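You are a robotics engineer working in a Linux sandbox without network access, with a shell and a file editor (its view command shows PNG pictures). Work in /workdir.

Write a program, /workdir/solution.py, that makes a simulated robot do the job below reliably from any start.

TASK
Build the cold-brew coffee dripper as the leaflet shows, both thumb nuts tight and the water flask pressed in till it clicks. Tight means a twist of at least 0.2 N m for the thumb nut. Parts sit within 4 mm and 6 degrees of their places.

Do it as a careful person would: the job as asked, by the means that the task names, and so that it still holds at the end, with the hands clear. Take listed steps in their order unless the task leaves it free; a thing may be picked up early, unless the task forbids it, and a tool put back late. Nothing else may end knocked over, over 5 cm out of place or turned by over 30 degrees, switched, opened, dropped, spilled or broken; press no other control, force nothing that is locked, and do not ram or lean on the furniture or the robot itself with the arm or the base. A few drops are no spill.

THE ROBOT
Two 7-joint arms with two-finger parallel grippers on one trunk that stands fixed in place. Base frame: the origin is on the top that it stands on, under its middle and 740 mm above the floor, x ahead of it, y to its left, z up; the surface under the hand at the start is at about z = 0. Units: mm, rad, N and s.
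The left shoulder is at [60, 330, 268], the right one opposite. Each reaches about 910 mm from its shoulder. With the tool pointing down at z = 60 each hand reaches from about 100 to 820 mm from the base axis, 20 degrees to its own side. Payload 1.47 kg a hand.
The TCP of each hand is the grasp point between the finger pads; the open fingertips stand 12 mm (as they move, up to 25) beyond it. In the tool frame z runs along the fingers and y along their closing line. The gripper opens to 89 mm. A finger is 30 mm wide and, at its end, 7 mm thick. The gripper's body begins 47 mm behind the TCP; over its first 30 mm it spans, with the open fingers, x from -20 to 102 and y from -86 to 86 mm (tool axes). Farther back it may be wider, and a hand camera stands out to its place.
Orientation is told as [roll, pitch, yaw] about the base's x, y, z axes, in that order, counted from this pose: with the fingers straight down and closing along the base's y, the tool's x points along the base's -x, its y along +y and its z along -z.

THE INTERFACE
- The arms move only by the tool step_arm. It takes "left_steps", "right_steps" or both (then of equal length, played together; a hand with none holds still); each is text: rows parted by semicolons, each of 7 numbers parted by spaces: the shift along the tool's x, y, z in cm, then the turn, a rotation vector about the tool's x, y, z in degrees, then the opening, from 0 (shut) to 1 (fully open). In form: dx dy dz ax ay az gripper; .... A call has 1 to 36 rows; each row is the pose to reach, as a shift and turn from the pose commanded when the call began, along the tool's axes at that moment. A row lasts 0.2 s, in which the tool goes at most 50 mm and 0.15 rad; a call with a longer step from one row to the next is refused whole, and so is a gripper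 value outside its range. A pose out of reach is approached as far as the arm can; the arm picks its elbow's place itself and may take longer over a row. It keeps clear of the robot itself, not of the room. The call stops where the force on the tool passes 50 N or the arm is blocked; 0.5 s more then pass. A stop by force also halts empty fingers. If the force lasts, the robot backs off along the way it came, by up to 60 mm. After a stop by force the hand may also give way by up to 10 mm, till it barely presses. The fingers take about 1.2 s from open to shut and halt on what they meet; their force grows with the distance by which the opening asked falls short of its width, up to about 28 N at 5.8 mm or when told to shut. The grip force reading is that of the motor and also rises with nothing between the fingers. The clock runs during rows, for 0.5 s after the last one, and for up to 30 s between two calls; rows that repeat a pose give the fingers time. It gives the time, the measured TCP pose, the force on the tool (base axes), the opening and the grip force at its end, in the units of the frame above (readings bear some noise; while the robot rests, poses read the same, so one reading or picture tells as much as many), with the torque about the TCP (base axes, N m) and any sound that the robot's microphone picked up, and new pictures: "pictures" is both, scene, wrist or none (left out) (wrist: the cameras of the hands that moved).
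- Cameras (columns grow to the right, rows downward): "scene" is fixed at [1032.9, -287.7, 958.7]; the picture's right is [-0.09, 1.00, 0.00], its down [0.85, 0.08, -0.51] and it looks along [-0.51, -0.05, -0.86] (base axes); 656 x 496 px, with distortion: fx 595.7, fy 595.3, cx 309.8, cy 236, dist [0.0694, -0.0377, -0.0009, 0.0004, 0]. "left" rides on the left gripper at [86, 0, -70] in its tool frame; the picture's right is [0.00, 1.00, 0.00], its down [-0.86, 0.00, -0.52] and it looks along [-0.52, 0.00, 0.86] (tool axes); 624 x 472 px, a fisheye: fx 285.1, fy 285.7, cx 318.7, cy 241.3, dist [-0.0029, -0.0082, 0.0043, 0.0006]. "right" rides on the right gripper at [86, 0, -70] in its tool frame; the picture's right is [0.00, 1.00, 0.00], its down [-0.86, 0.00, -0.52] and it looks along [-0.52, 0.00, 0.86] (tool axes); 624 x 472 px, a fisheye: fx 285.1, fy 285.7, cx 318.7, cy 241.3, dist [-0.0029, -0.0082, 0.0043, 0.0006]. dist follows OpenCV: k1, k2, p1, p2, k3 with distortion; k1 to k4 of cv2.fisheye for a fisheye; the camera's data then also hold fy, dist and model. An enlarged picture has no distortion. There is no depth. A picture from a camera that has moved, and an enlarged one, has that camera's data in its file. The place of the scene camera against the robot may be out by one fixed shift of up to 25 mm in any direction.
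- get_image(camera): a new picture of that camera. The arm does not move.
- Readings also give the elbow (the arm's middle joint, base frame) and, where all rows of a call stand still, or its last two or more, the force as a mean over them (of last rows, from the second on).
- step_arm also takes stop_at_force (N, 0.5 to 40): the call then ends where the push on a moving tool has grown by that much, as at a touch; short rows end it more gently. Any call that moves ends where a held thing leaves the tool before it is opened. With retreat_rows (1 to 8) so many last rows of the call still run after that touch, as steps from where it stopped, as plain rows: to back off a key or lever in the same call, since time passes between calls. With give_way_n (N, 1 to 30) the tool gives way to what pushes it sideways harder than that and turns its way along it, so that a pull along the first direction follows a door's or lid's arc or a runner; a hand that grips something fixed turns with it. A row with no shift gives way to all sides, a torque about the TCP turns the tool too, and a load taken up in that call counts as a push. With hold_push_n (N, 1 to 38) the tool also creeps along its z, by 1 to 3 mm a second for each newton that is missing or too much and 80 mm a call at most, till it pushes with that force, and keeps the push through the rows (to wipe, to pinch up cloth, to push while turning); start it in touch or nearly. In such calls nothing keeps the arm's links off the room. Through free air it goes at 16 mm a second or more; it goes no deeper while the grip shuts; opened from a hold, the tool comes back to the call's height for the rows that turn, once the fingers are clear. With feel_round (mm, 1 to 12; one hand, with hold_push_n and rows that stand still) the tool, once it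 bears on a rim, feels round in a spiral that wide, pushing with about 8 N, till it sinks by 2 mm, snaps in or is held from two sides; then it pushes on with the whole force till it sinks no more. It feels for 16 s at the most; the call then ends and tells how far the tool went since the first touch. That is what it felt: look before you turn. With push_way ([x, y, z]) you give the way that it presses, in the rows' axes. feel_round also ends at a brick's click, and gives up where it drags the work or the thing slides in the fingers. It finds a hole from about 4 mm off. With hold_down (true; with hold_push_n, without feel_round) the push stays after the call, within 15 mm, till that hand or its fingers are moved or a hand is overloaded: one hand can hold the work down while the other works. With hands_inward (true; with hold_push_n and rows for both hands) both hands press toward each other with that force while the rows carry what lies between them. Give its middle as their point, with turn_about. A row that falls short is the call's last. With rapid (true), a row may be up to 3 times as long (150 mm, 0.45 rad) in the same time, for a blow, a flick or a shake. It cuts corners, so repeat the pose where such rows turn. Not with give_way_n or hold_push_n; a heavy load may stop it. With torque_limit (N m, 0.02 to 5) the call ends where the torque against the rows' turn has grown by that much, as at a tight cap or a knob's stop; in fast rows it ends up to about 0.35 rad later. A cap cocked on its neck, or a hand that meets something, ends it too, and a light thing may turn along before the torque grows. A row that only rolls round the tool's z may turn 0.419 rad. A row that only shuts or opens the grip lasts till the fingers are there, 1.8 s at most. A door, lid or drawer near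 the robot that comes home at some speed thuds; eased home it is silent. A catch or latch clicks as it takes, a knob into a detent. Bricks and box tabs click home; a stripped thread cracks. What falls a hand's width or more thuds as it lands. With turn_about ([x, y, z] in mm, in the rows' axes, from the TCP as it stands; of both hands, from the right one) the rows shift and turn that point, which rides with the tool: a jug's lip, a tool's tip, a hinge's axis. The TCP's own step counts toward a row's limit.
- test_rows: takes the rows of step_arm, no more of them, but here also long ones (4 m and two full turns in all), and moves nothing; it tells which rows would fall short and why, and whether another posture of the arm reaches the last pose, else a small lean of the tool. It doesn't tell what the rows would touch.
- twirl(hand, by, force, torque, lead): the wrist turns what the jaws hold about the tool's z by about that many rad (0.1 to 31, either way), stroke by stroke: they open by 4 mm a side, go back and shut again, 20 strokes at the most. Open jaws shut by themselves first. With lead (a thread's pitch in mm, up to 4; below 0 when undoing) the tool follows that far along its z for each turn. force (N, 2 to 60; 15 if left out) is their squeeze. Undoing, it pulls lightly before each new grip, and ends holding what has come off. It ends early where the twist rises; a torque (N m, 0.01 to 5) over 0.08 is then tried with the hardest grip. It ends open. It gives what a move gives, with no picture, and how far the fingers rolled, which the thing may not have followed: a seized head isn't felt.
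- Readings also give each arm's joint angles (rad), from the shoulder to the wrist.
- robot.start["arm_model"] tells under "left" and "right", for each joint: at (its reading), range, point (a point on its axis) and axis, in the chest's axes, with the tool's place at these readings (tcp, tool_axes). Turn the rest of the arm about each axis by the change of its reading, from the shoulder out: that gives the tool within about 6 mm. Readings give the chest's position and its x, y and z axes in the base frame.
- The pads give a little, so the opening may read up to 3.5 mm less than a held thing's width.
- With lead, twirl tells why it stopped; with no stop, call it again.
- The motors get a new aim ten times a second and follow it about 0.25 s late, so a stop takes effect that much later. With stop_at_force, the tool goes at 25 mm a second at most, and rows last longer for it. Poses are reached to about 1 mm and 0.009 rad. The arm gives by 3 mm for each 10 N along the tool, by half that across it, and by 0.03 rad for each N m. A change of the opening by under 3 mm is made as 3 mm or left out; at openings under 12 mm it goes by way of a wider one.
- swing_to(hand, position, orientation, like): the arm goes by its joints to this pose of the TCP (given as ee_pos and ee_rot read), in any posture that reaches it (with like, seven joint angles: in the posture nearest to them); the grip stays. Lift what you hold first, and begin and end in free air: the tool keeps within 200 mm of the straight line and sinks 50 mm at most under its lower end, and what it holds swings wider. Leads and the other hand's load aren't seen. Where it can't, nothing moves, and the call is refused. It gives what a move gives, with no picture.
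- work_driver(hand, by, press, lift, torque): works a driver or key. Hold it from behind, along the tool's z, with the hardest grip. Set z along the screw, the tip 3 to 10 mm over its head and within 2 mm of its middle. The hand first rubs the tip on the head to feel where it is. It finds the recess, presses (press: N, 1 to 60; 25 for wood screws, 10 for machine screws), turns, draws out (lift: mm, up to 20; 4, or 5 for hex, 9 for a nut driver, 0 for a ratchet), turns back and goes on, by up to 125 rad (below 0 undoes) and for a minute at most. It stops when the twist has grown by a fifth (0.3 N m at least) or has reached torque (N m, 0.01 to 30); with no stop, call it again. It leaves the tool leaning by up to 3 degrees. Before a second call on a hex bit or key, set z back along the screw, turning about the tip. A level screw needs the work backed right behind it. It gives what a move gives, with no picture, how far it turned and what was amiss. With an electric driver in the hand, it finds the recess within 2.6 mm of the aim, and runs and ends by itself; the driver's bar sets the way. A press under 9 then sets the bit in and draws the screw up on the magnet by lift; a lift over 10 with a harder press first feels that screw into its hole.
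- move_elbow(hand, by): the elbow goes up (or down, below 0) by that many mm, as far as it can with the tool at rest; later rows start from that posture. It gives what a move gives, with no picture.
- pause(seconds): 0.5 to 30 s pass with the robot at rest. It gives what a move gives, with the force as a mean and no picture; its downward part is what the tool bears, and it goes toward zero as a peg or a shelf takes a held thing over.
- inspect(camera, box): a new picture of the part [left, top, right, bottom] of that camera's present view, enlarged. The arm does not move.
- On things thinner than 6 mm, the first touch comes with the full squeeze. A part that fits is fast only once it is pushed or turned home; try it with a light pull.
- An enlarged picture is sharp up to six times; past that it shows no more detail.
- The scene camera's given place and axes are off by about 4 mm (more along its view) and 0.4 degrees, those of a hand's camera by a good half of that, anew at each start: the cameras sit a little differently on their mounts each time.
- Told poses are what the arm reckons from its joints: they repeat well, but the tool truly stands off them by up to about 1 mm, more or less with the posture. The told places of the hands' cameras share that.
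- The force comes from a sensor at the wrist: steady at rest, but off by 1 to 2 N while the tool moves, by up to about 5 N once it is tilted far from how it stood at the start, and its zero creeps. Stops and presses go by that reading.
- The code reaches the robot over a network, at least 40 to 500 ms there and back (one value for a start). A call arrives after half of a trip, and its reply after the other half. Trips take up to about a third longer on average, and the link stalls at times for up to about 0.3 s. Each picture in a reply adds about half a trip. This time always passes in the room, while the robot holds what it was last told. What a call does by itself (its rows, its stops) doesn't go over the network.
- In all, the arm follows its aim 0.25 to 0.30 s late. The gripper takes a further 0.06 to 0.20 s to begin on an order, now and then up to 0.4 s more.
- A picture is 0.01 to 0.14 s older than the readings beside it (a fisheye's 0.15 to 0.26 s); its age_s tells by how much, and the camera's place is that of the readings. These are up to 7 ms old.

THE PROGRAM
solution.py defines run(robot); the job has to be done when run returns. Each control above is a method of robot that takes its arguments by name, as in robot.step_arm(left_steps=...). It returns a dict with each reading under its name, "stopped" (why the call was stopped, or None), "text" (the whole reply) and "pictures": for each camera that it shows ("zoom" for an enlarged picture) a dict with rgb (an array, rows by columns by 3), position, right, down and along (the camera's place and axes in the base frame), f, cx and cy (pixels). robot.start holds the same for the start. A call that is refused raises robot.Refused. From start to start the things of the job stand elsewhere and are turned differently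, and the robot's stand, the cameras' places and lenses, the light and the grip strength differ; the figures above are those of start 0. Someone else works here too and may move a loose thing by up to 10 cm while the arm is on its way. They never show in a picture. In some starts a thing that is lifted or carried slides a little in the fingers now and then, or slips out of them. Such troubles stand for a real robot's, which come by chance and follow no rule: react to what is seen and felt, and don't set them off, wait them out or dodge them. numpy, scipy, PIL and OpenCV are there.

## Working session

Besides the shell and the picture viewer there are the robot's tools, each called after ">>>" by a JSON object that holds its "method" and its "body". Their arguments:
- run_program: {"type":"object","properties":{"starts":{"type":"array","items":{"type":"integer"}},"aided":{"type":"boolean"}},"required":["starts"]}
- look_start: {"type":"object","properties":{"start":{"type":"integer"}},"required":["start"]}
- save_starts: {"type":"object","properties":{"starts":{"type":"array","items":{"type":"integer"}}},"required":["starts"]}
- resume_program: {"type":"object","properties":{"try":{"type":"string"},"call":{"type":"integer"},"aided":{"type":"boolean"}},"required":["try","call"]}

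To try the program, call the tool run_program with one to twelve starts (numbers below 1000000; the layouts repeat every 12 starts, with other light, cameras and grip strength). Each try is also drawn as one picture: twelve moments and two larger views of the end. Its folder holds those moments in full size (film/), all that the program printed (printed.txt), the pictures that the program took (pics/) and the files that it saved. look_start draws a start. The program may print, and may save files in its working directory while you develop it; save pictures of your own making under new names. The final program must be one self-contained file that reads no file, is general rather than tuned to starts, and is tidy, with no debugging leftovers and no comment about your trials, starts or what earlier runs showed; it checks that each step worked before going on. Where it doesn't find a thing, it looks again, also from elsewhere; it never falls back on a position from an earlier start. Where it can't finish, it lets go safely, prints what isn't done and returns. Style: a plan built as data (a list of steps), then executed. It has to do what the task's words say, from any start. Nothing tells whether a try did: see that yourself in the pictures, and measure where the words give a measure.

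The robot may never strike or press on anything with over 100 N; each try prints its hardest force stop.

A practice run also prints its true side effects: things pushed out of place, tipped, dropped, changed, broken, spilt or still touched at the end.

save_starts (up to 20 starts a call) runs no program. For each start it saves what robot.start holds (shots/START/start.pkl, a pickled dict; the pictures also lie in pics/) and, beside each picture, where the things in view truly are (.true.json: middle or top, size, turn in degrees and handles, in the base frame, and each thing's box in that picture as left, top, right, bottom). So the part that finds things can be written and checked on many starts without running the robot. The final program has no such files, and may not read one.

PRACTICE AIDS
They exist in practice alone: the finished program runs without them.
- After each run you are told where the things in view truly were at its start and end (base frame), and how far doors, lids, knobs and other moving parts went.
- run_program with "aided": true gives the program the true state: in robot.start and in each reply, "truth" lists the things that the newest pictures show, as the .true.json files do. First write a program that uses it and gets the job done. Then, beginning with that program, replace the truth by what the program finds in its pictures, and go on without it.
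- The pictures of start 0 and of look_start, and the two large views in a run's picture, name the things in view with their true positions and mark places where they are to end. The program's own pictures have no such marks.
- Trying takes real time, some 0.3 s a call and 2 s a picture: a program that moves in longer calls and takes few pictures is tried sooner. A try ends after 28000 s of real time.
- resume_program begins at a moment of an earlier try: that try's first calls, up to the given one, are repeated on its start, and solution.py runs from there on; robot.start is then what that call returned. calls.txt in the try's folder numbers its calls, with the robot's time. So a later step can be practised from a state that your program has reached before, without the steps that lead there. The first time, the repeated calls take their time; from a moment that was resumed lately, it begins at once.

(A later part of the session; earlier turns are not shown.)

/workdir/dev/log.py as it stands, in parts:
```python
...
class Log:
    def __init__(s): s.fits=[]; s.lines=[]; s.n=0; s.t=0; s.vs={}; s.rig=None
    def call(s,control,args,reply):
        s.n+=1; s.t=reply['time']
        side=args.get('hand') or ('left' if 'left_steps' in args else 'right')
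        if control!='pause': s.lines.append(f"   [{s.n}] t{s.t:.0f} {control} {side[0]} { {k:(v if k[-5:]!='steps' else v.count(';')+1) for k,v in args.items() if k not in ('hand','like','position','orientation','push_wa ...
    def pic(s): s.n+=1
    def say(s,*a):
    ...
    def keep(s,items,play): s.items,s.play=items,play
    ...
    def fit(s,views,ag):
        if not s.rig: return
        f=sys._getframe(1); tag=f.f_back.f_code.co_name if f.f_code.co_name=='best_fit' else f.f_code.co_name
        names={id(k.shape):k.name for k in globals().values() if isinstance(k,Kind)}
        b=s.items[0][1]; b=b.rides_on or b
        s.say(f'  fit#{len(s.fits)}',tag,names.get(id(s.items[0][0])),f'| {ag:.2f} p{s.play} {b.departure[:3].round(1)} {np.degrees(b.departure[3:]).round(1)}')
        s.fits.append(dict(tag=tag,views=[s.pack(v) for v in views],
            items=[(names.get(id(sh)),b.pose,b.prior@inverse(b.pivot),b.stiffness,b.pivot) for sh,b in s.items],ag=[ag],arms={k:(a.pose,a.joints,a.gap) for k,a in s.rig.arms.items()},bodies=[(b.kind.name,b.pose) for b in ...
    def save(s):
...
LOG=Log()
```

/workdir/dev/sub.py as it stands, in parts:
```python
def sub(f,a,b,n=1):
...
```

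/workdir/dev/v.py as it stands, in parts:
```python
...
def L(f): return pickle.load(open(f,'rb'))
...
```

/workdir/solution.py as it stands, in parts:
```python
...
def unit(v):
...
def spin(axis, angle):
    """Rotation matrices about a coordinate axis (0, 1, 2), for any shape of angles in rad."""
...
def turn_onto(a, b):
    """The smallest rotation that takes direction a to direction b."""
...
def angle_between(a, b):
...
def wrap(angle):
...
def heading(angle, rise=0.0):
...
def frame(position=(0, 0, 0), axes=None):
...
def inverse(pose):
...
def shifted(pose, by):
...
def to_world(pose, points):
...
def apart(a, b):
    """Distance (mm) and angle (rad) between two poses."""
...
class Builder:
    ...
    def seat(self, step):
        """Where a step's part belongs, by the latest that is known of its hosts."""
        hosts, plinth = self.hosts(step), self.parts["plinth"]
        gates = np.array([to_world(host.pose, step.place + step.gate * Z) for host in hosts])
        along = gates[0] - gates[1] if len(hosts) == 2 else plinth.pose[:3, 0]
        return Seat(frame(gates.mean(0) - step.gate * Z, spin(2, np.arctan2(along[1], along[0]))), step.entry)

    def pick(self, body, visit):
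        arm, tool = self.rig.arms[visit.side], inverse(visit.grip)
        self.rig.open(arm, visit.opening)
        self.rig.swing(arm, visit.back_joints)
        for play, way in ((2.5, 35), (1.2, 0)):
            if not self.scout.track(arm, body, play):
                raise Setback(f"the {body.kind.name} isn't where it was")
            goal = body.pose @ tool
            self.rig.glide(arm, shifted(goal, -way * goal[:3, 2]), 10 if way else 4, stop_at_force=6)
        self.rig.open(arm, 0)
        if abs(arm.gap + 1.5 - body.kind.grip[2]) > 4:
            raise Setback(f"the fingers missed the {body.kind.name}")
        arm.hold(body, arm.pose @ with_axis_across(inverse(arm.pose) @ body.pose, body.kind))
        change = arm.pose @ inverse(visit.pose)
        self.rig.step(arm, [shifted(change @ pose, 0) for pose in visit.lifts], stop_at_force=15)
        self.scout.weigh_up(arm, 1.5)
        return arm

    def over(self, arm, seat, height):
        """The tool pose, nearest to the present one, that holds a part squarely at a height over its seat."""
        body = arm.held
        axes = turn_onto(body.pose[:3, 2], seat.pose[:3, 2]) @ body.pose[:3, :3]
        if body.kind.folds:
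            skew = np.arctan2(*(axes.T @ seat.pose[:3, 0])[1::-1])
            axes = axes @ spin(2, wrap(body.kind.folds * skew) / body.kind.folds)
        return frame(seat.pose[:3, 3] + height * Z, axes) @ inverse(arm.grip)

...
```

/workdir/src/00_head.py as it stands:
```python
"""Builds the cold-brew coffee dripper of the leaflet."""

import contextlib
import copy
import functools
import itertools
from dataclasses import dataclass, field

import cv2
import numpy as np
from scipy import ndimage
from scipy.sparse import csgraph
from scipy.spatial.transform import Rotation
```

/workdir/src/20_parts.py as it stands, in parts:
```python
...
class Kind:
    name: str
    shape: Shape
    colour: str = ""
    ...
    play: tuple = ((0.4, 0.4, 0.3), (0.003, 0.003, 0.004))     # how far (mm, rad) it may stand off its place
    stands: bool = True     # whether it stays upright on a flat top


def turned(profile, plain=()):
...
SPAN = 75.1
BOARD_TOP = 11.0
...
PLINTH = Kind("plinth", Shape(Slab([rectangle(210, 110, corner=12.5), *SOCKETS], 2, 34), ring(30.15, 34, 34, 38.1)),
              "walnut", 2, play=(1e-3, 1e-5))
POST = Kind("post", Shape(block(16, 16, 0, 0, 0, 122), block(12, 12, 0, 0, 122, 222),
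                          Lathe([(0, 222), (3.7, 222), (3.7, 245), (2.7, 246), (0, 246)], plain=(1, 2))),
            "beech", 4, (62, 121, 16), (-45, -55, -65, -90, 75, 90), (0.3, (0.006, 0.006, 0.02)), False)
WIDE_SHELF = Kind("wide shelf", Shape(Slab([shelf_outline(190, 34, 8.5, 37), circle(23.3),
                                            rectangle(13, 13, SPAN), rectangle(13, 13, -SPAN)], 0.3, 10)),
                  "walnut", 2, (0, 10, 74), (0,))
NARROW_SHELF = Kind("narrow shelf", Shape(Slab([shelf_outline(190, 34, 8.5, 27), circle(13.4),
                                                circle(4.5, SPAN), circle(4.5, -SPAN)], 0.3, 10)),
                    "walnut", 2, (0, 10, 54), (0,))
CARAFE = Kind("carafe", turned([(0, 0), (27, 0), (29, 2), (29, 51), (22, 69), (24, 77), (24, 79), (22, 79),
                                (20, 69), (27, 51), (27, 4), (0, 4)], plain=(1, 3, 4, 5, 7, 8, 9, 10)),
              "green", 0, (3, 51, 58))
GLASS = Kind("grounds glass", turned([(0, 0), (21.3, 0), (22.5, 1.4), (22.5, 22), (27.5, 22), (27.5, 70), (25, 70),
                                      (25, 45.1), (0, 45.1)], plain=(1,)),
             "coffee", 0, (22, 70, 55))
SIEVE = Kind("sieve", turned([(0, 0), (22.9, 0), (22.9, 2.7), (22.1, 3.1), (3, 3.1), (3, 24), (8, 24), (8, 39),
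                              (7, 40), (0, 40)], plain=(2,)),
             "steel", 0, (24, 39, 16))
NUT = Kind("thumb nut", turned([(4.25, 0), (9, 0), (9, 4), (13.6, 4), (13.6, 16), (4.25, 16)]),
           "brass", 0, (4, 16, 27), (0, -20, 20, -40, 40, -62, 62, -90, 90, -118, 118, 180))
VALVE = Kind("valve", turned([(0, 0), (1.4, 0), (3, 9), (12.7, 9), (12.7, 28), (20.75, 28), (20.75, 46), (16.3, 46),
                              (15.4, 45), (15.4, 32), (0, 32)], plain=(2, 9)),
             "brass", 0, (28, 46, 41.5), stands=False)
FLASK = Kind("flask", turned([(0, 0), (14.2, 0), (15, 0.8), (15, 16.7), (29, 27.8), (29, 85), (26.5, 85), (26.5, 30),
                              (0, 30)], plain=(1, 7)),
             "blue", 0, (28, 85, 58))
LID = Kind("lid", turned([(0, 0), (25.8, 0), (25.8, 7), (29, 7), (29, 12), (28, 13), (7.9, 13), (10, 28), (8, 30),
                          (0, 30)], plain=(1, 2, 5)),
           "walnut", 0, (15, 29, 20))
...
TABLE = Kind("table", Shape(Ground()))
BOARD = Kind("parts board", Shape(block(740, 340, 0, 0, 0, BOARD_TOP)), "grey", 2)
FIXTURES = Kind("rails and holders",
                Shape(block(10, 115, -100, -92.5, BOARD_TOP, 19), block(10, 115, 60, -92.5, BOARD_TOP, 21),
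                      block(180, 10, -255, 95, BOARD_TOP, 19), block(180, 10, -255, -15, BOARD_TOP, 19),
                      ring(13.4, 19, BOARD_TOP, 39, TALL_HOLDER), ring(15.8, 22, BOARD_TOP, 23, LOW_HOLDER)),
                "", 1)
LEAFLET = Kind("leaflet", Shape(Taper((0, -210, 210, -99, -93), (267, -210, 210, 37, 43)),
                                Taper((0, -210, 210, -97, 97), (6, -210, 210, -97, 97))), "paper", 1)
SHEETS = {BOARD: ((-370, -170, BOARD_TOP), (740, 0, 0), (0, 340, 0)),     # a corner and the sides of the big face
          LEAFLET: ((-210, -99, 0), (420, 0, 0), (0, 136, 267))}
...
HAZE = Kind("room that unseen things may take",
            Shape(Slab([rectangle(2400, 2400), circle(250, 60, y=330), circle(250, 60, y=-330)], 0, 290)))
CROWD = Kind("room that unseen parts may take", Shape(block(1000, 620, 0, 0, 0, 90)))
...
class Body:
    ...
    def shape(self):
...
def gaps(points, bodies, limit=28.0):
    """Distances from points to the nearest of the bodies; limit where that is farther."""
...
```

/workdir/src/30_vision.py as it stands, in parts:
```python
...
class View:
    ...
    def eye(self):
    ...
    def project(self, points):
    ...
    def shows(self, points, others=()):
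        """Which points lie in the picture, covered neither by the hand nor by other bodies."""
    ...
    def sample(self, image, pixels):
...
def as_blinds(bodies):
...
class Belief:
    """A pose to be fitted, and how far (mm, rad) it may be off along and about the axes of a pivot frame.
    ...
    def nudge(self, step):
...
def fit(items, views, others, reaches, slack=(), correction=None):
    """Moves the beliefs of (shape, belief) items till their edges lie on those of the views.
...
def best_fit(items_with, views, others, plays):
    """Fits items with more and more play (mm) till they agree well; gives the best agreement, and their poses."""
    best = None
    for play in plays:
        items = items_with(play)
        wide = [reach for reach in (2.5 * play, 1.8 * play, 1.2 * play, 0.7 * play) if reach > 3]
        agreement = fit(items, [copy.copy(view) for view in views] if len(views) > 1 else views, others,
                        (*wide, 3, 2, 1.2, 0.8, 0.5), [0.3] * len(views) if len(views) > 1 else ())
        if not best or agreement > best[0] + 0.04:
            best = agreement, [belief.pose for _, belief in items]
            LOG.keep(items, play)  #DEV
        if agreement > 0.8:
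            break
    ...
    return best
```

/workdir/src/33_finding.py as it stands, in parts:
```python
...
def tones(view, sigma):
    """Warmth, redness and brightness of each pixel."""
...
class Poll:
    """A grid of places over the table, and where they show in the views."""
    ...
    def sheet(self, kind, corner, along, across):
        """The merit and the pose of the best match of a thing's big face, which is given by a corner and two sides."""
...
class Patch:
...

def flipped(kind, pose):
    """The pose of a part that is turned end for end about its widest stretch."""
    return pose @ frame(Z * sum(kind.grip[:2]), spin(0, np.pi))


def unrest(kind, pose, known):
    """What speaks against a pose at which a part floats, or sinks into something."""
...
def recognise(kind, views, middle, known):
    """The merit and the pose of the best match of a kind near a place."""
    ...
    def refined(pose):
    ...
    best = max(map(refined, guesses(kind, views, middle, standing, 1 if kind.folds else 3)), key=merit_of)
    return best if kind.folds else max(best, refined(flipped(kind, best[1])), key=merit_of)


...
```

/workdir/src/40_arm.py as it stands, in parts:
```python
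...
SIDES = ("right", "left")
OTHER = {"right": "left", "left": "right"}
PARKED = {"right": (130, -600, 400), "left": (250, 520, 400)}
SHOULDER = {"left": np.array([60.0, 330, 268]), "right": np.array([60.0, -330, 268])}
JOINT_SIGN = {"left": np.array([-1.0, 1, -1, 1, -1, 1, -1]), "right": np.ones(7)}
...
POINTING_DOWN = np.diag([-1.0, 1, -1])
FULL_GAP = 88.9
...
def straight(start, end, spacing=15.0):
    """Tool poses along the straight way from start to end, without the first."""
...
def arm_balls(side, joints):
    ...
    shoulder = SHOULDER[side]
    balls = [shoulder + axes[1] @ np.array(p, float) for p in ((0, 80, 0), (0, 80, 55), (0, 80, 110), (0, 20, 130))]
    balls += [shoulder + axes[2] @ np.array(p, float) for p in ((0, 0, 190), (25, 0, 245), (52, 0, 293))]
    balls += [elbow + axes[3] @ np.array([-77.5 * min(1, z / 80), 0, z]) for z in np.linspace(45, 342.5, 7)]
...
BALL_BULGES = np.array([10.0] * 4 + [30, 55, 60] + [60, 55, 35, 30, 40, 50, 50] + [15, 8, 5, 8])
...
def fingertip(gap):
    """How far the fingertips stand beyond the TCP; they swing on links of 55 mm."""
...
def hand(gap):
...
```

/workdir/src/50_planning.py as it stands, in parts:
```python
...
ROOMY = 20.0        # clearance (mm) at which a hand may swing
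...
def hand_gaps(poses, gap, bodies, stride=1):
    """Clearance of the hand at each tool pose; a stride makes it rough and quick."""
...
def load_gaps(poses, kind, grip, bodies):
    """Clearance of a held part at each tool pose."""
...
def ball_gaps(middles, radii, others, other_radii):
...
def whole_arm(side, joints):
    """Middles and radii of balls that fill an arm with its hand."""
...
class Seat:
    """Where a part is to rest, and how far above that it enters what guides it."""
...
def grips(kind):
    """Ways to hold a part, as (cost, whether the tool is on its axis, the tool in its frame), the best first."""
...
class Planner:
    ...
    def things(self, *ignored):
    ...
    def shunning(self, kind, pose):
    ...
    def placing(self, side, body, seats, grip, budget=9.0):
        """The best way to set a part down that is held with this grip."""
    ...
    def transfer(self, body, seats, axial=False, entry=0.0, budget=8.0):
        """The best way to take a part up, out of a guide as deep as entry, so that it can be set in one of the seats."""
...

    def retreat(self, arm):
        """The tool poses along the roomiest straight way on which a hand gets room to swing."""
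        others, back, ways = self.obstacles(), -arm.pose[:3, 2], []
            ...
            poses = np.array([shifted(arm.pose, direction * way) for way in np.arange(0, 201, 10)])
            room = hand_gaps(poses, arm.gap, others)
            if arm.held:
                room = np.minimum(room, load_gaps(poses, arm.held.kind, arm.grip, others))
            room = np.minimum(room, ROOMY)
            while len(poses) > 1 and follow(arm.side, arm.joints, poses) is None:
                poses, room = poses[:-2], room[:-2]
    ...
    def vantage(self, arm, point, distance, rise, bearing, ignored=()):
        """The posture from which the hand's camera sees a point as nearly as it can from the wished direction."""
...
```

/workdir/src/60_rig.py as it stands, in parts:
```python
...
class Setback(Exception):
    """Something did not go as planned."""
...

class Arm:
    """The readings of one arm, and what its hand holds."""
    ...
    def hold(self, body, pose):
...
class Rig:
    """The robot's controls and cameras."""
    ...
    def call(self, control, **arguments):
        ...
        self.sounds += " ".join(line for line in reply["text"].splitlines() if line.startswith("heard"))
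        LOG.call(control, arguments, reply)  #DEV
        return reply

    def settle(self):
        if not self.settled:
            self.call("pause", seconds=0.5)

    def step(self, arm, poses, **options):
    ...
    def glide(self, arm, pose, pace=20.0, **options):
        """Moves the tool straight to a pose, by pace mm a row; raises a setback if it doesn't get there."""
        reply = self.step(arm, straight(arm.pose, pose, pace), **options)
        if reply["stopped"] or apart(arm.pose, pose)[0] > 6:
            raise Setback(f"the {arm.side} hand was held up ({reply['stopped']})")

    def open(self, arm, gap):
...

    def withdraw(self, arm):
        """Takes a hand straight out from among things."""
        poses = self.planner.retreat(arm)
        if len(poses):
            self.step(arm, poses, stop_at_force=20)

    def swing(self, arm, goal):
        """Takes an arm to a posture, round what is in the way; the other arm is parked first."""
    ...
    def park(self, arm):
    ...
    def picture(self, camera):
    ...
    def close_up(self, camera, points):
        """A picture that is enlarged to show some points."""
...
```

View /workdir/pics/m.png

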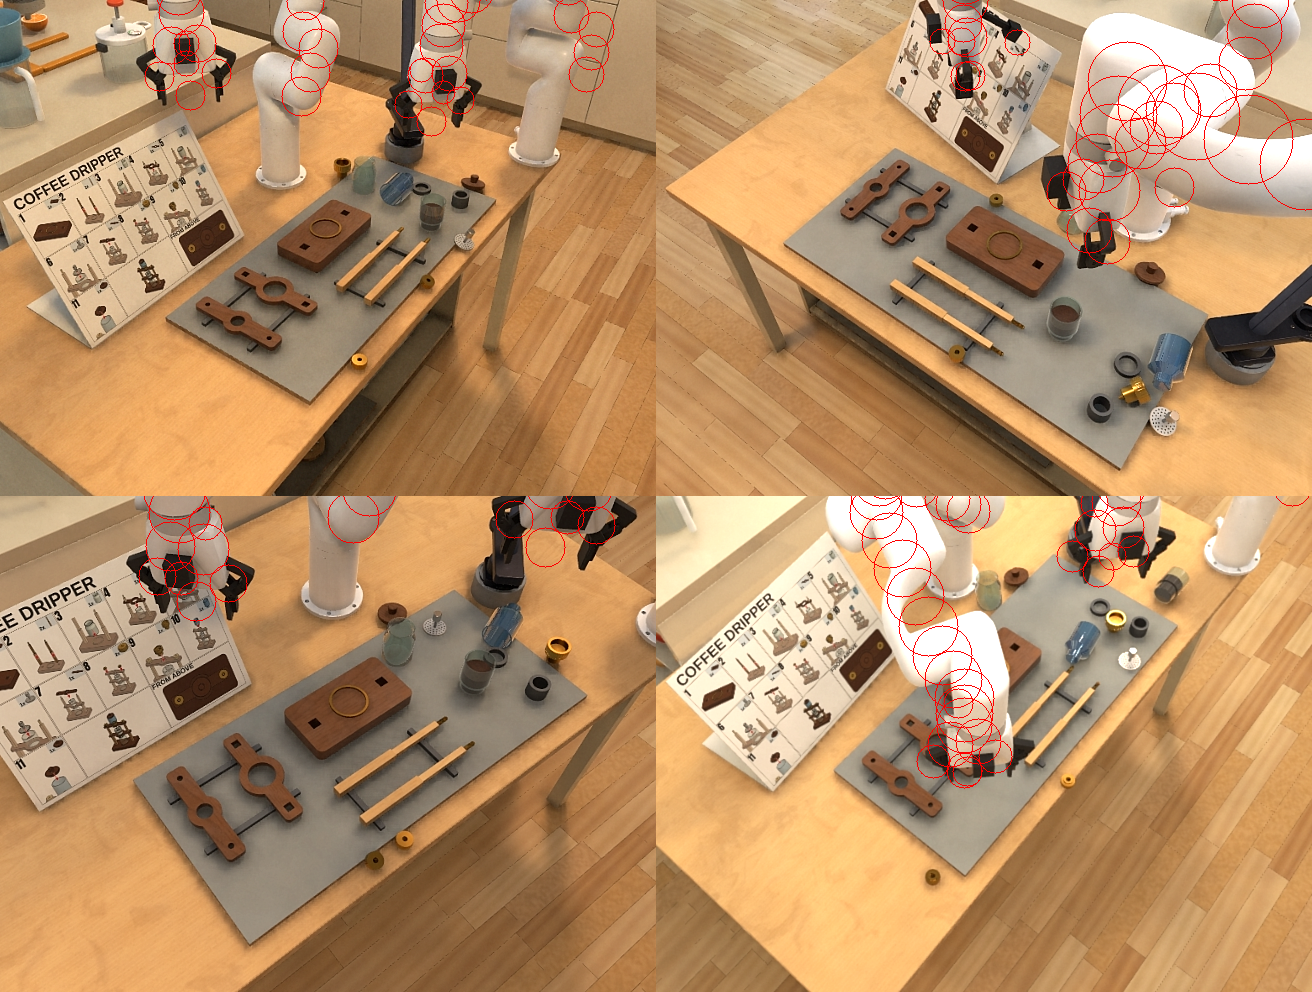

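```bash
cd /workdir/dev && cat sub.py && python3 - <<'E'
from sub import *
sub('src/40_arm.py','''    balls = [shoulder + axes[1] @ np.array(p, float) for p in ((0, 80, 0), (0, 80, 55), (0, 80, 110), (0, 20, 130))]
''','''    balls = [shoulder + axes[1] @ [0, y * JOINT_SIGN[side][0], z] for y, z in ((80, 0), (80, 55), (80, 110), (20, 130))]
''')
E
cat > t14.py <<'E'
from v import *
st=L('/workdir/shots/0/start.pkl'); arms={k:Arm(k,st) for k in SIDES}
A=np.array([0.94,0.1,0.41,1.64,-0.27,1.29,-0.93]); B=np.array([1.12,0.27,0.23,1.64,-0.25,1.35,-0.94])
bul=np.r_[BALL_BULGES,np.zeros(7)]
for name,q,q1 in (('ok',A,-.754),('edge',A+(B-A)*.8,-.754),('no',B,-.754),('no',A,-1.4),('ok',B,0),('no',B,-2)):
    l=arms['left'].rest.copy(); l[0]=q1
    a,r=whole_arm('right',q); b,_=whole_arm('left',l)
    print(name,q1,ball_gaps(a,r,b,r),ball_gaps(a,r+bul,b,r+bul))
E
python3 t14.py
```

```text
def sub(f,a,b,n=1):
    f='/workdir/'+f; s=open(f).read(); assert a in s,(f,a); open(f,'w').write(s.replace(a,b,n))
ok -0.754 36.31287129474724 26.31287129474724
edge -0.754 -2.9534528743268993 -12.9534528743269
no -0.754 -8.952401543510405 -18.952401543510405
no -1.4 -5.845458434881564 -23.79444263330447
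ok 0 29.695379415751177 21.695379415751177
no -2 -5.607888584702181 -96.56926261971371
```

```bash
cd /workdir/dev && python3 fv.py 014 3 25 27 46 48 62 63
```

```text
(no output)
```

View /workdir/pics/m.png

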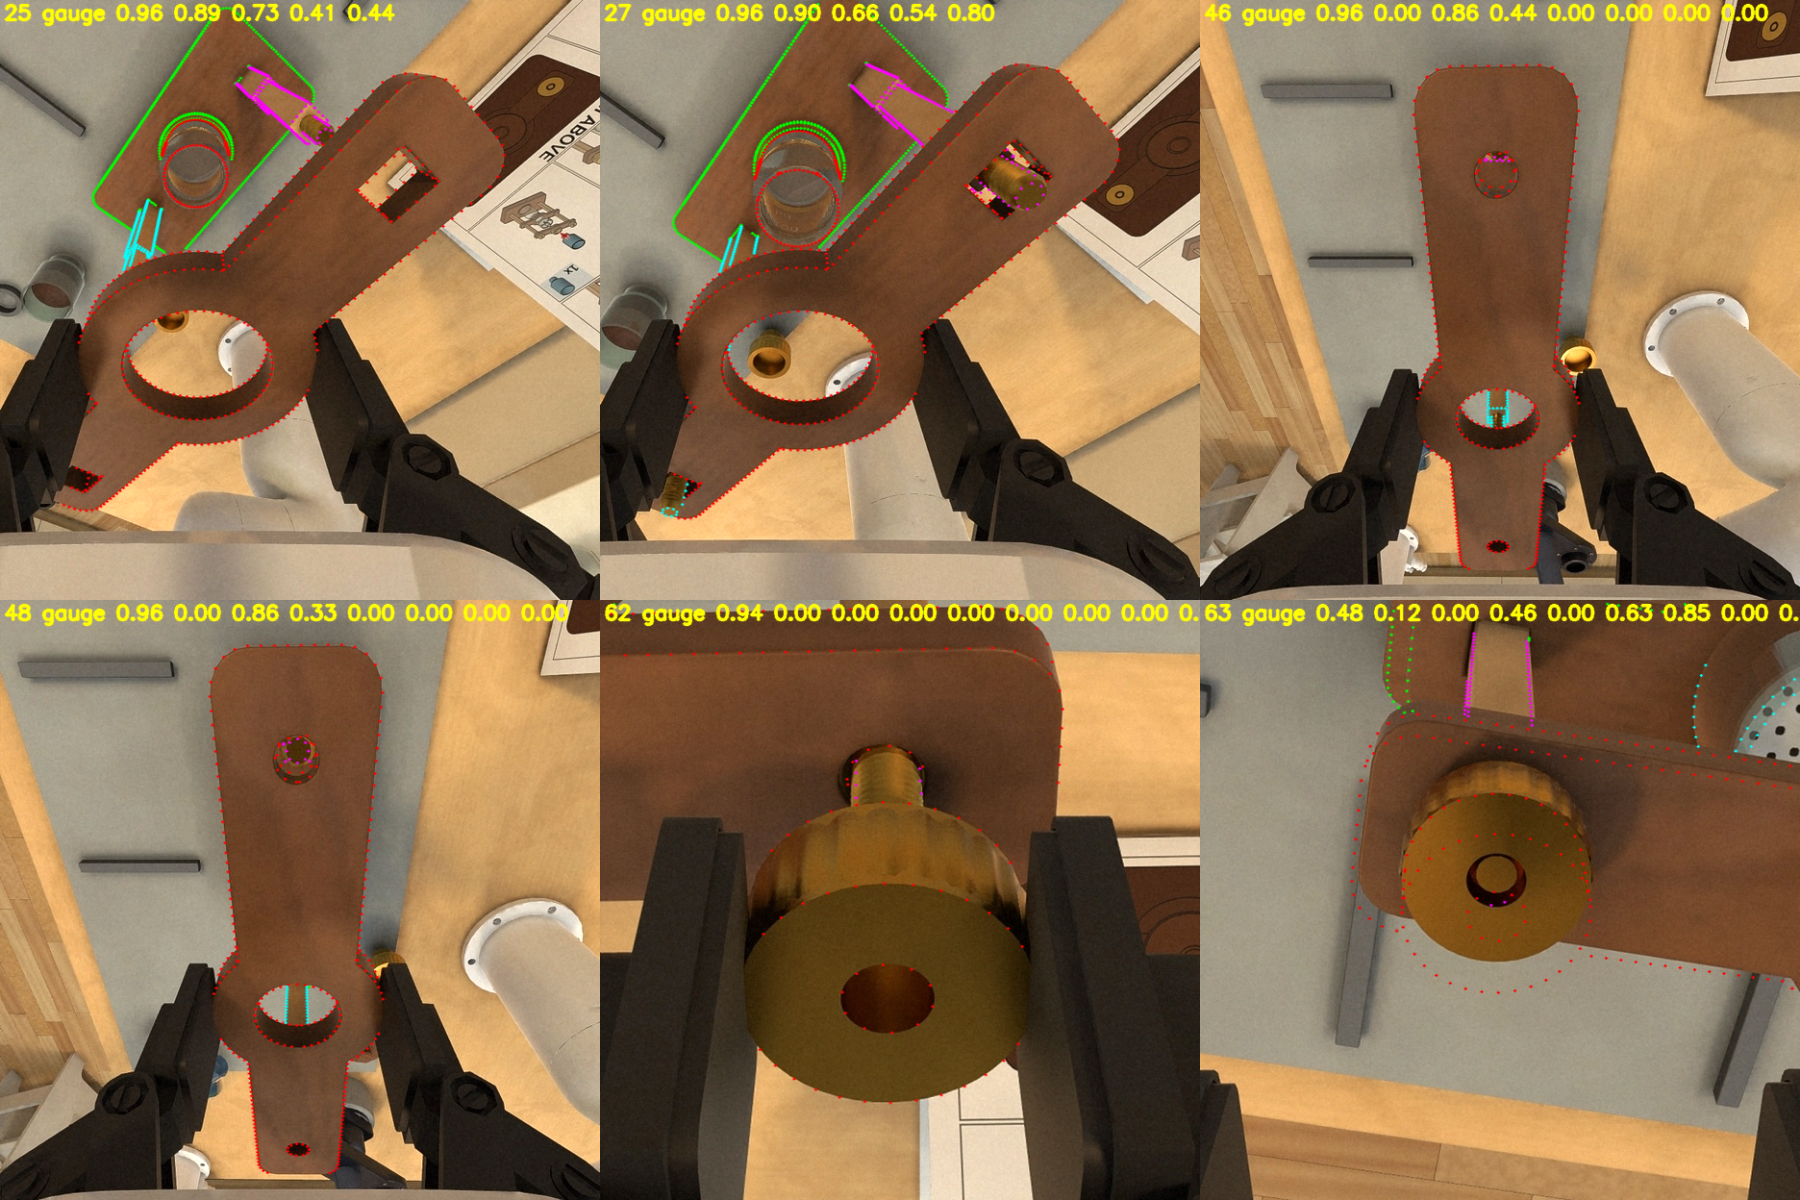

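```bash
cd /workdir && grep -h "feel_round\|twirl r" runs/01[1-4]_start0/log.txt | sed "s/'push_way': \[[^]]*\]//" | cut -c1-520; grep -h "TOUCH\|as was asked" runs/014_start0/log.txt | head -1 | cut -c1-400; grep -n "" runs/014_start0/calls.txt | sed -n '186,190p'
```

```text
   [32] t65 step_arm r {'right_steps': 2, 'hold_push_n': 10, 'feel_round': 3, } -> [313.3, -204.8, 127.1] F[-0.1, 0.1, 0.8] g16.1 stopped in row 2 (right hand): it sank and bears again, or is held from two sides; the commanded pose is now the measured one ["right joints allow a turn about the tool's z of: [4.538, -4.363]", 'the right tool went since the first touch: [0.4, -2.1, -26.0]', 'stopped in row 2 (right hand): it sank and bears again, or is held from two sides; the commanded pose is now the measured one']
   [54] t108 step_arm r {'right_steps': 2, 'hold_push_n': 10, 'feel_round': 3, } -> [420.0, -335.4, 125.7] F[-0.5, 0.3, 0.7] g16.1 stopped in row 2 (right hand): it sank and bears again, or is held from two sides ['the right tool went since the first touch: [-1.1, 0.5, -5.9]']
   [101] t211 step_arm r {'right_steps': 2, 'hold_push_n': 10, 'feel_round': 3, } -> [356.0, -266.5, 242.0] F[-0.6, 0.5, 0.7] g73.2 stopped in row 2 (right hand): it sank and bears again, or is held from two sides ['the right tool went since the first touch: [-1.1, 1.6, -8.1]']
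   [74] t164 step_arm r {'right_steps': 2, 'hold_push_n': 10, 'feel_round': 3, } -> [355.5, -264.1, 87.5] F[-1.0, -0.4, 6.4] g57.6  ['the right tool went since the first touch: [-1.7, 0.7, -1.9]']
   [186] t450 twirl r {'by': 31, 'force': 15, 'torque': 0.3, 'lead': 1.25} -> [300.1, -215.4, 289.9] F[0.3, -0.3, -0.3] g41.2  ['fingers rolled: 19.024', 'strokes: 7']
   [187] t512 twirl r {'by': 31, 'force': 15, 'torque': 0.3, 'lead': 1.25} -> [299.2, -214.7, 287.7] F[0.2, 0.1, -0.5] g41.2  ['fingers rolled: 15.708', 'strokes: 6']
   [188] t555 twirl r {'by': 31, 'force': 15, 'torque': 0.3, 'lead': 1.25} -> [298.7, -214.5, 286.6] F[0.2, 0.0, -0.4] g41.2 the twist at the wrist rose to the torque asked for ['fingers rolled: 3.176', 'strokes: 5']
   [209] t659 twirl r {'by': 31, 'force': 15, 'torque': 0.3, 'lead': 1.25} -> [413.2, -315.8, 288.5] F[0.6, 0.1, -0.6] g41.2  ['fingers rolled: 20.42', 'strokes: 7']
   [210] t722 twirl r {'by': 31, 'force': 15, 'torque': 0.3, 'lead': 1.25} -> [411.7, -315.2, 285.4] F[0.3, -0.3, -0.8] g41.2  ['fingers rolled: 15.708', 'strokes: 6']
   [211] t748 twirl r {'by': 31, 'force': 15, 'torque': 0.3, 'lead': 1.25} -> [410.3, -315.1, 285.0] F[0.4, -0.1, -0.8] g41.2 the twist at the wrist rose to the torque asked for ['fingers rolled: 1.868', 'strokes: 3']
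   [29] t58 step_arm r {'right_steps': 24, 'stop_at_force': 5} -> [313.2, -203.9, 127.6] F[-0.8, -0.7, 0.7] g16.1 stopped in row 20 (right hand): the force on the tool changed by as much as was asked 
186:186 298.7 s pause
187:187 298.8 s inspect
188:188 300.2 s step_arm
189:189 305.0 s step_arm
190:190 306.4 s step_arm
```

View /workdir/runs/014_start0/film.png

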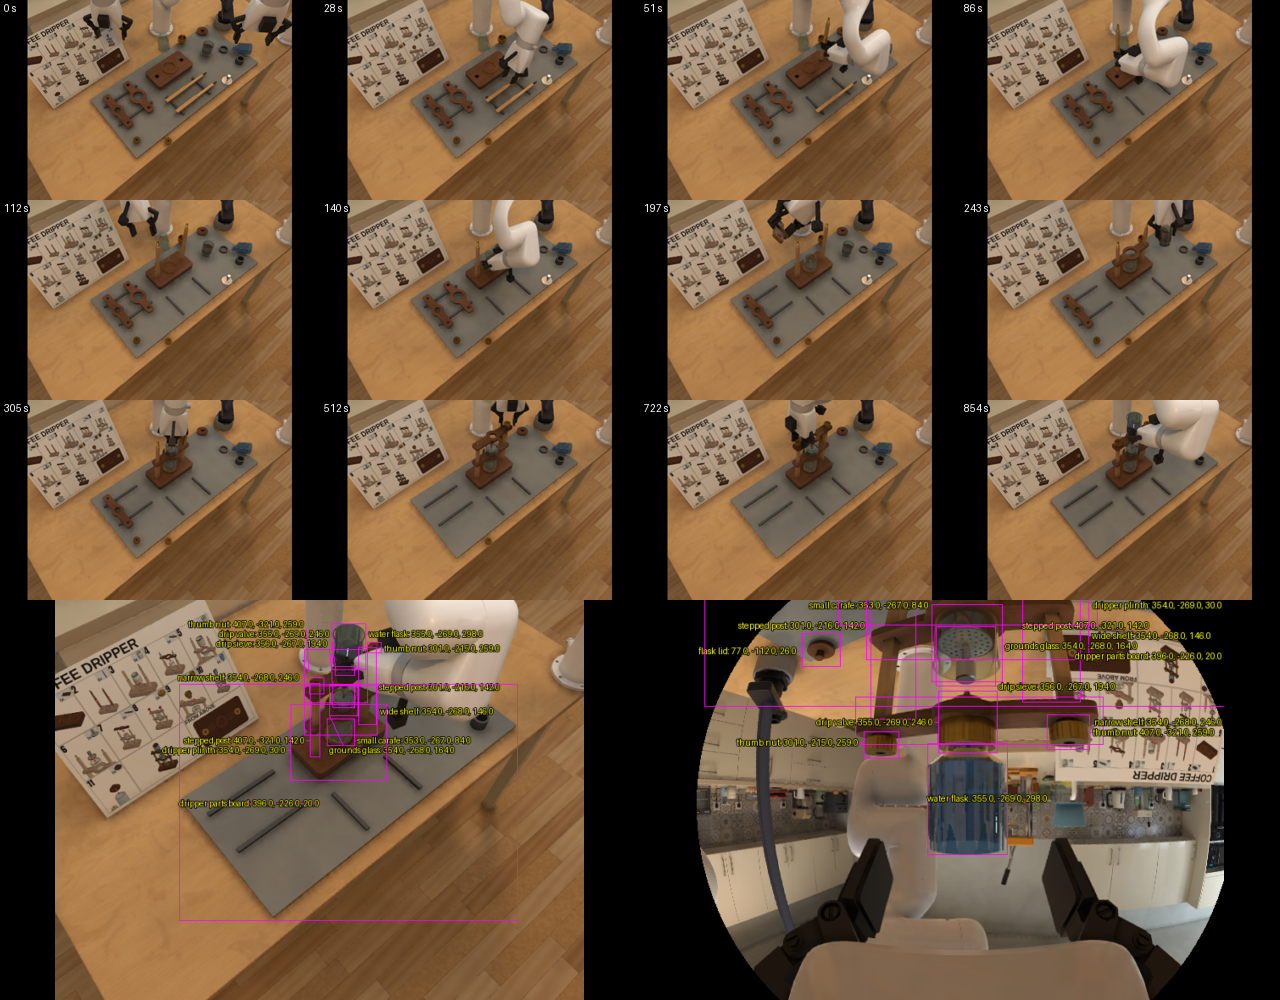

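```bash
cd /workdir/dev && python3 - <<'E'
from sub import *
# parts
sub('src/20_parts.py','''    stands: bool = True     # whether it stays upright on a flat top
''','''    stands: bool = True     # whether it stays upright on a flat top
    clarity: float = 1.0    # how well its edges show; less for glass
''')
sub('src/20_parts.py','''              "green", 0, (3, 51, 58))''','''              "green", 0, (3, 51, 58), clarity=0.75)''')
sub('src/20_parts.py','''"coffee", 0, (22, 70, 55))''','''"coffee", 0, (22, 70, 55), clarity=0.85)''')
sub('src/20_parts.py','''"blue", 0, (28, 85, 58))''','''"blue", 0, (28, 85, 58), clarity=0.82)''')
sub('src/00_head.py','import contextlib','import collections\nimport contextlib')
sub('src/00_head.py','from dataclasses import dataclass, field','from dataclasses import dataclass')
# vision
sub('src/30_vision.py','''    """Fits items with more and more play (mm) till they agree well; gives the best agreement, and their poses."""
    best = None
    for play in plays:
        items = items_with(play)
''','''    """Fits items with more and more play (mm) till they agree well; gives the best agreement, and their poses.

    A play that comes again is tried from another first pose.
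    """
    best, random = None, np.random.default_rng(0)
    for k, play in enumerate(plays):
        items = items_with(play)
        if play in plays[:k]:
            belief = items[0][1].rides_on or items[0][1]
            belief.nudge(random.normal(0, 1.2, 6) / np.sqrt(belief.stiffness))
''')
# finding
sub('src/33_finding.py','''def flipped(kind, pose):
    """The pose of a part that is turned end for end about its widest stretch."""
    return pose @ frame(Z * sum(kind.grip[:2]), spin(0, np.pi))
''','''def look_alikes(kind, pose):
    """Poses with much the same outline: a post that is slid along itself, a round part that is turned end for end."""
    if kind is POST:
        return [pose @ frame(Z * slide) for slide in range(-105, 106, 15) if slide]
    return [] if kind.folds else [pose @ frame(Z * sum(kind.grip[:2]), spin(0, np.pi))]
''')
sub('src/33_finding.py','''    return best if kind.folds else max(best, refined(flipped(kind, best[1])), key=merit_of)
''','''    return max([best, *map(refined, look_alikes(kind, best[1]))], key=merit_of)
''')
sub('src/40_arm.py','"left": (250, 520, 400)','"left": (310, 410, 450)')
sub('src/50_planning.py','''    def retreat(self, arm):
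        """The tool poses along the roomiest straight way on which a hand gets room to swing."""''','''    def retreat(self, arm, gap):
        """The tool poses along the roomiest straight way on which a hand gets room to swing, and to open to a gap."""''')
sub('src/50_planning.py','''            room = hand_gaps(poses, arm.gap, others)
            if arm.held:
                room = np.minimum(room, load_gaps(poses, arm.held.kind, arm.grip, others))
            room = np.minimum(room, ROOMY)
''','''            room = np.minimum(hand_gaps(poses, arm.gap, others), np.maximum(hand_gaps(poses, gap, others), 0))
            if arm.held:
                room = np.minimum(room, load_gaps(poses, arm.held.kind, arm.grip, others))
            room = np.minimum(room, ROOMY)
''')
sub('src/50_planning.py','''        best = None
        for (cost, on_axis, tool), side''','''        best, self.remembered = None, {}
        for (cost, on_axis, tool), side''')
# rig
sub('src/60_rig.py','''class Arm:''','''class Astray(Setback):
    """A thing isn't where it was thought to be."""

    def __init__(self, body, message):
        super().__init__(f"the {body.kind.name} {message}")
        self.body = body


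class Arm:''')
sub('src/60_rig.py','''        LOG.call(control, arguments, reply)  #DEV
        return reply
''','''        LOG.call(control, arguments, reply)  #DEV
        for arm in self.arms.values():
            if arm.held and arm.gap < arm.held.kind.grip[2] - 5:
                body, arm.held = arm.held, None
                raise Astray(body, "slipped out of the fingers")
        return reply
''')
sub('src/60_rig.py','''        reply = self.step(arm, straight(arm.pose, pose, pace), **options)
        if reply["stopped"] or apart(arm.pose, pose)[0] > 6:
            raise Setback(f"the {arm.side} hand was held up ({reply['stopped']})")
''','''        for _ in range(2):
            if self.step(arm, straight(arm.pose, pose, pace), **options)["stopped"]:
                break
            if apart(arm.pose, pose)[0] < 3:
                return
        raise Setback(f"the {arm.side} hand was held up")
''')
sub('src/60_rig.py','''    def withdraw(self, arm):
        """Takes a hand straight out from among things."""
        poses = self.planner.retreat(arm)
        if len(poses):
            self.step(arm, poses, stop_at_force=20)
''','''    def withdraw(self, arm, gap=None):
        """Takes a hand straight out from among things, and then sets its opening if a gap is given."""
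        poses = self.planner.retreat(arm, gap or arm.gap)
        if len(poses):
            self.step(arm, poses, stop_at_force=20)
        if gap and abs(gap - arm.gap) > 2:
            self.open(arm, gap)
''')
E
cat > ../src/70_scout.py <<'E'
# ---------------------------------------------------------------- looking

SURE = 0.5          # share of a part's edges that agree where it truly is
CERTAIN = 0.65      # share that another thing doesn't reach
LIKELY = 0.33       # merit of a match that is worth a closer look
PLAYS = (1.2, 3, 7, 3, 3, 7, 7)


def with_axis_across(grip, kind):
    """A grip as flat pads leave it: the part's axis midway between them, a flat side on each."""
    middle = Z * np.mean(kind.grip[:2])
    axes = turn_onto(grip[:3, 2], unit(grip[:3, 2] * [1, 0, 1])) @ grip[:3, :3]
    if kind.folds == 4:
        axes = axes @ spin(2, -wrap(4 * np.arctan2(axes[1, 0], axes[1, 1])) / 4)
    return frame(to_world(grip, middle) * [1, 0, 1] - axes @ middle, axes)


def grip_belief(arm, play):
    """Where a held part may be, if it can have slid by play (mm)."""
    kind, closing = arm.held.kind, unit(arm.grip[1, :3] * [1, 1, 0])
    pivot = frame(Z * np.mean(kind.grip[:2]), np.array([np.cross(closing, Z), closing, Z]).T)
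    return Belief(arm.held.pose, (play, 0.5, play), (0.012, play / 30, play / 30 if kind.folds == 2 else 0.012), pivot)


def loose_belief(kind, pose, play):
    return Belief(pose, play, play / 30, frame(kind.shape.middle))


def flat_belief(pose, play):
    return Belief(pose, (play, play, 1), (0.003, 0.003, play / 150))


def yaw_of(direction):
    return np.arctan2(direction[1], direction[0])


def levelled(pose):
    return frame(pose[:3, 3], spin(2, yaw_of(pose[:3, 0])))


def around(body, margin):
    """Points that enclose a body with a margin."""
    skin = body.shape.skin(body.shape.reach / 8)
    return to_world(body.pose, skin + margin * unit(skin - body.shape.middle))


class Scout:
    """Keeps track of things that are near where they are thought to be."""

    def __init__(self, rig):
        self.rig, self.planner, self.bodies = rig, rig.planner, rig.planner.bodies

    def one(self, kind):
        return next(body for body in self.bodies if body.kind is kind)

    def dripper(self):
        return [body for body in self.bodies if body.home is not None]

    def blinds(self, *ignored):
        return as_blinds([body for body in self.bodies if body not in ignored and body.kind not in (TABLE, BOARD)])

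    def aim(self, arm, point, distance, rise, bearing, ignored=()):
        """Aims an empty hand's camera at a point, from a direction in degrees; tells whether it could."""
        self.rig.withdraw(arm, FULL_GAP)
        joints = self.planner.vantage(arm, point, distance, np.radians(rise), np.radians(bearing), ignored)
        if joints is None:
            return False
        try:
            self.rig.swing(arm, joints)
        except NoWay:
            return False
        return True

    def lookout(self, point, distance, rise, bearing, ignored=()):
        """Aims the camera of whichever empty hand can at a point; gives that arm, or None."""
        for arm in self.rig.arms.values():
            if arm.held or not arm.calibrated and self.planner.vantage(
                    arm, point, distance, np.radians(rise), np.radians(bearing), ignored) is None:
                continue
            self.prepare(arm)
            if self.aim(arm, point, distance, rise, bearing, ignored):
                return arm
        return None

    def calibrate(self, arm, play):
        """Finds how a hand's camera truly sits, from views of the plinth, which may be off by play (mm)."""
        plinth, views = self.one(PLINTH), []
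        for rise, bearing in ((80, 180), (55, 225), (55, 135), (55, 45), (55, -45)):
            if self.aim(arm, plinth.middle, max(290, self.height() + 120), rise, bearing, self.dripper()):
                views.append(self.rig.close_up(arm.side, around(plinth, play)))
        belief, correction = flat_belief(plinth.pose, play), Belief(np.eye(4), 3, 0.007)
        agreement = fit([(plinth.shape, belief)], views, self.blinds(plinth), (2 * play, 7, 5, 3, 2, 1.2, 0.8, 0.6),
                        [0.3] * len(views), correction)
        LOG.keep([(plinth.shape, belief)], play); LOG.fit(views, agreement); LOG.say("cal", correction.departure, belief.pose[:3, 3])  #DEV
        if agreement < CERTAIN:
            raise Astray(plinth, "isn't where it seemed")
        self.rig.corrections[arm.side] = self.rig.corrections[arm.side] @ correction.pose
        self.move_dripper(belief.pose)
        arm.calibrated = True

    def tune(self, camera, views):
        """Takes the tone of the board as a camera's grey."""
        grid = list(itertools.product(range(-360, 361, 15), range(-160, 161, 15), [BOARD_TOP]))
        points = to_world(self.one(BOARD).pose, grid)
        samples = [view.sample(tones(view, 0.8), view.project(points[view.shows(points)])) for view in views]
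        self.rig.greys[camera] = np.median(np.vstack(samples), 0)
        for view in views:
            view.grey = self.rig.greys[camera]

    def prepare(self, arm):
        if not arm.calibrated:
            self.calibrate(arm, 2)
            self.tune(arm.side, [self.rig.picture(arm.side)])

    def height(self):
        return max(to_world(part.pose, part.shape.corners)[:, 2].max() for part in self.dripper())

    def move_dripper(self, pose):
        for part in self.dripper():
            part.pose = levelled(pose) @ part.home

    def measure(self, body, views, poses, plays):
        """How well a part agrees with the views, and where, when it is fitted from the best of some first poses."""
        finds = []
        for k, start in enumerate(poses):
            agreement, (pose,) = best_fit(lambda play: [(body.shape, loose_belief(body.kind, start, play))], views,
                                          self.blinds(body), (3,) if k else plays)
            doubt = unrest(body.kind, pose, self.planner.things(body)) * (len(views) > 1) + 0.03 * bool(k)
            finds.append((agreement / body.kind.clarity - doubt, pose))
            LOG.hush = True  #DEV
        LOG.hush = False; len(poses) > 1 and LOG.say("   alikes", np.array([m for m, p in finds]))  #DEV
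        return max(finds, key=merit_of)

    def track(self, view, body):
        """Measures a part that isn't held; tells whether it was seen."""
        poses = [body.pose, *(look_alikes(POST, body.pose) if body.kind is POST else ())]
        merit, pose = self.measure(body, [view], poses, PLAYS)
        if merit > SURE:
            body.pose = pose
        return merit > SURE

    def track_held(self, view, arm):
        """Measures how a part lies in the hand; tells whether it was seen."""
        body = arm.held
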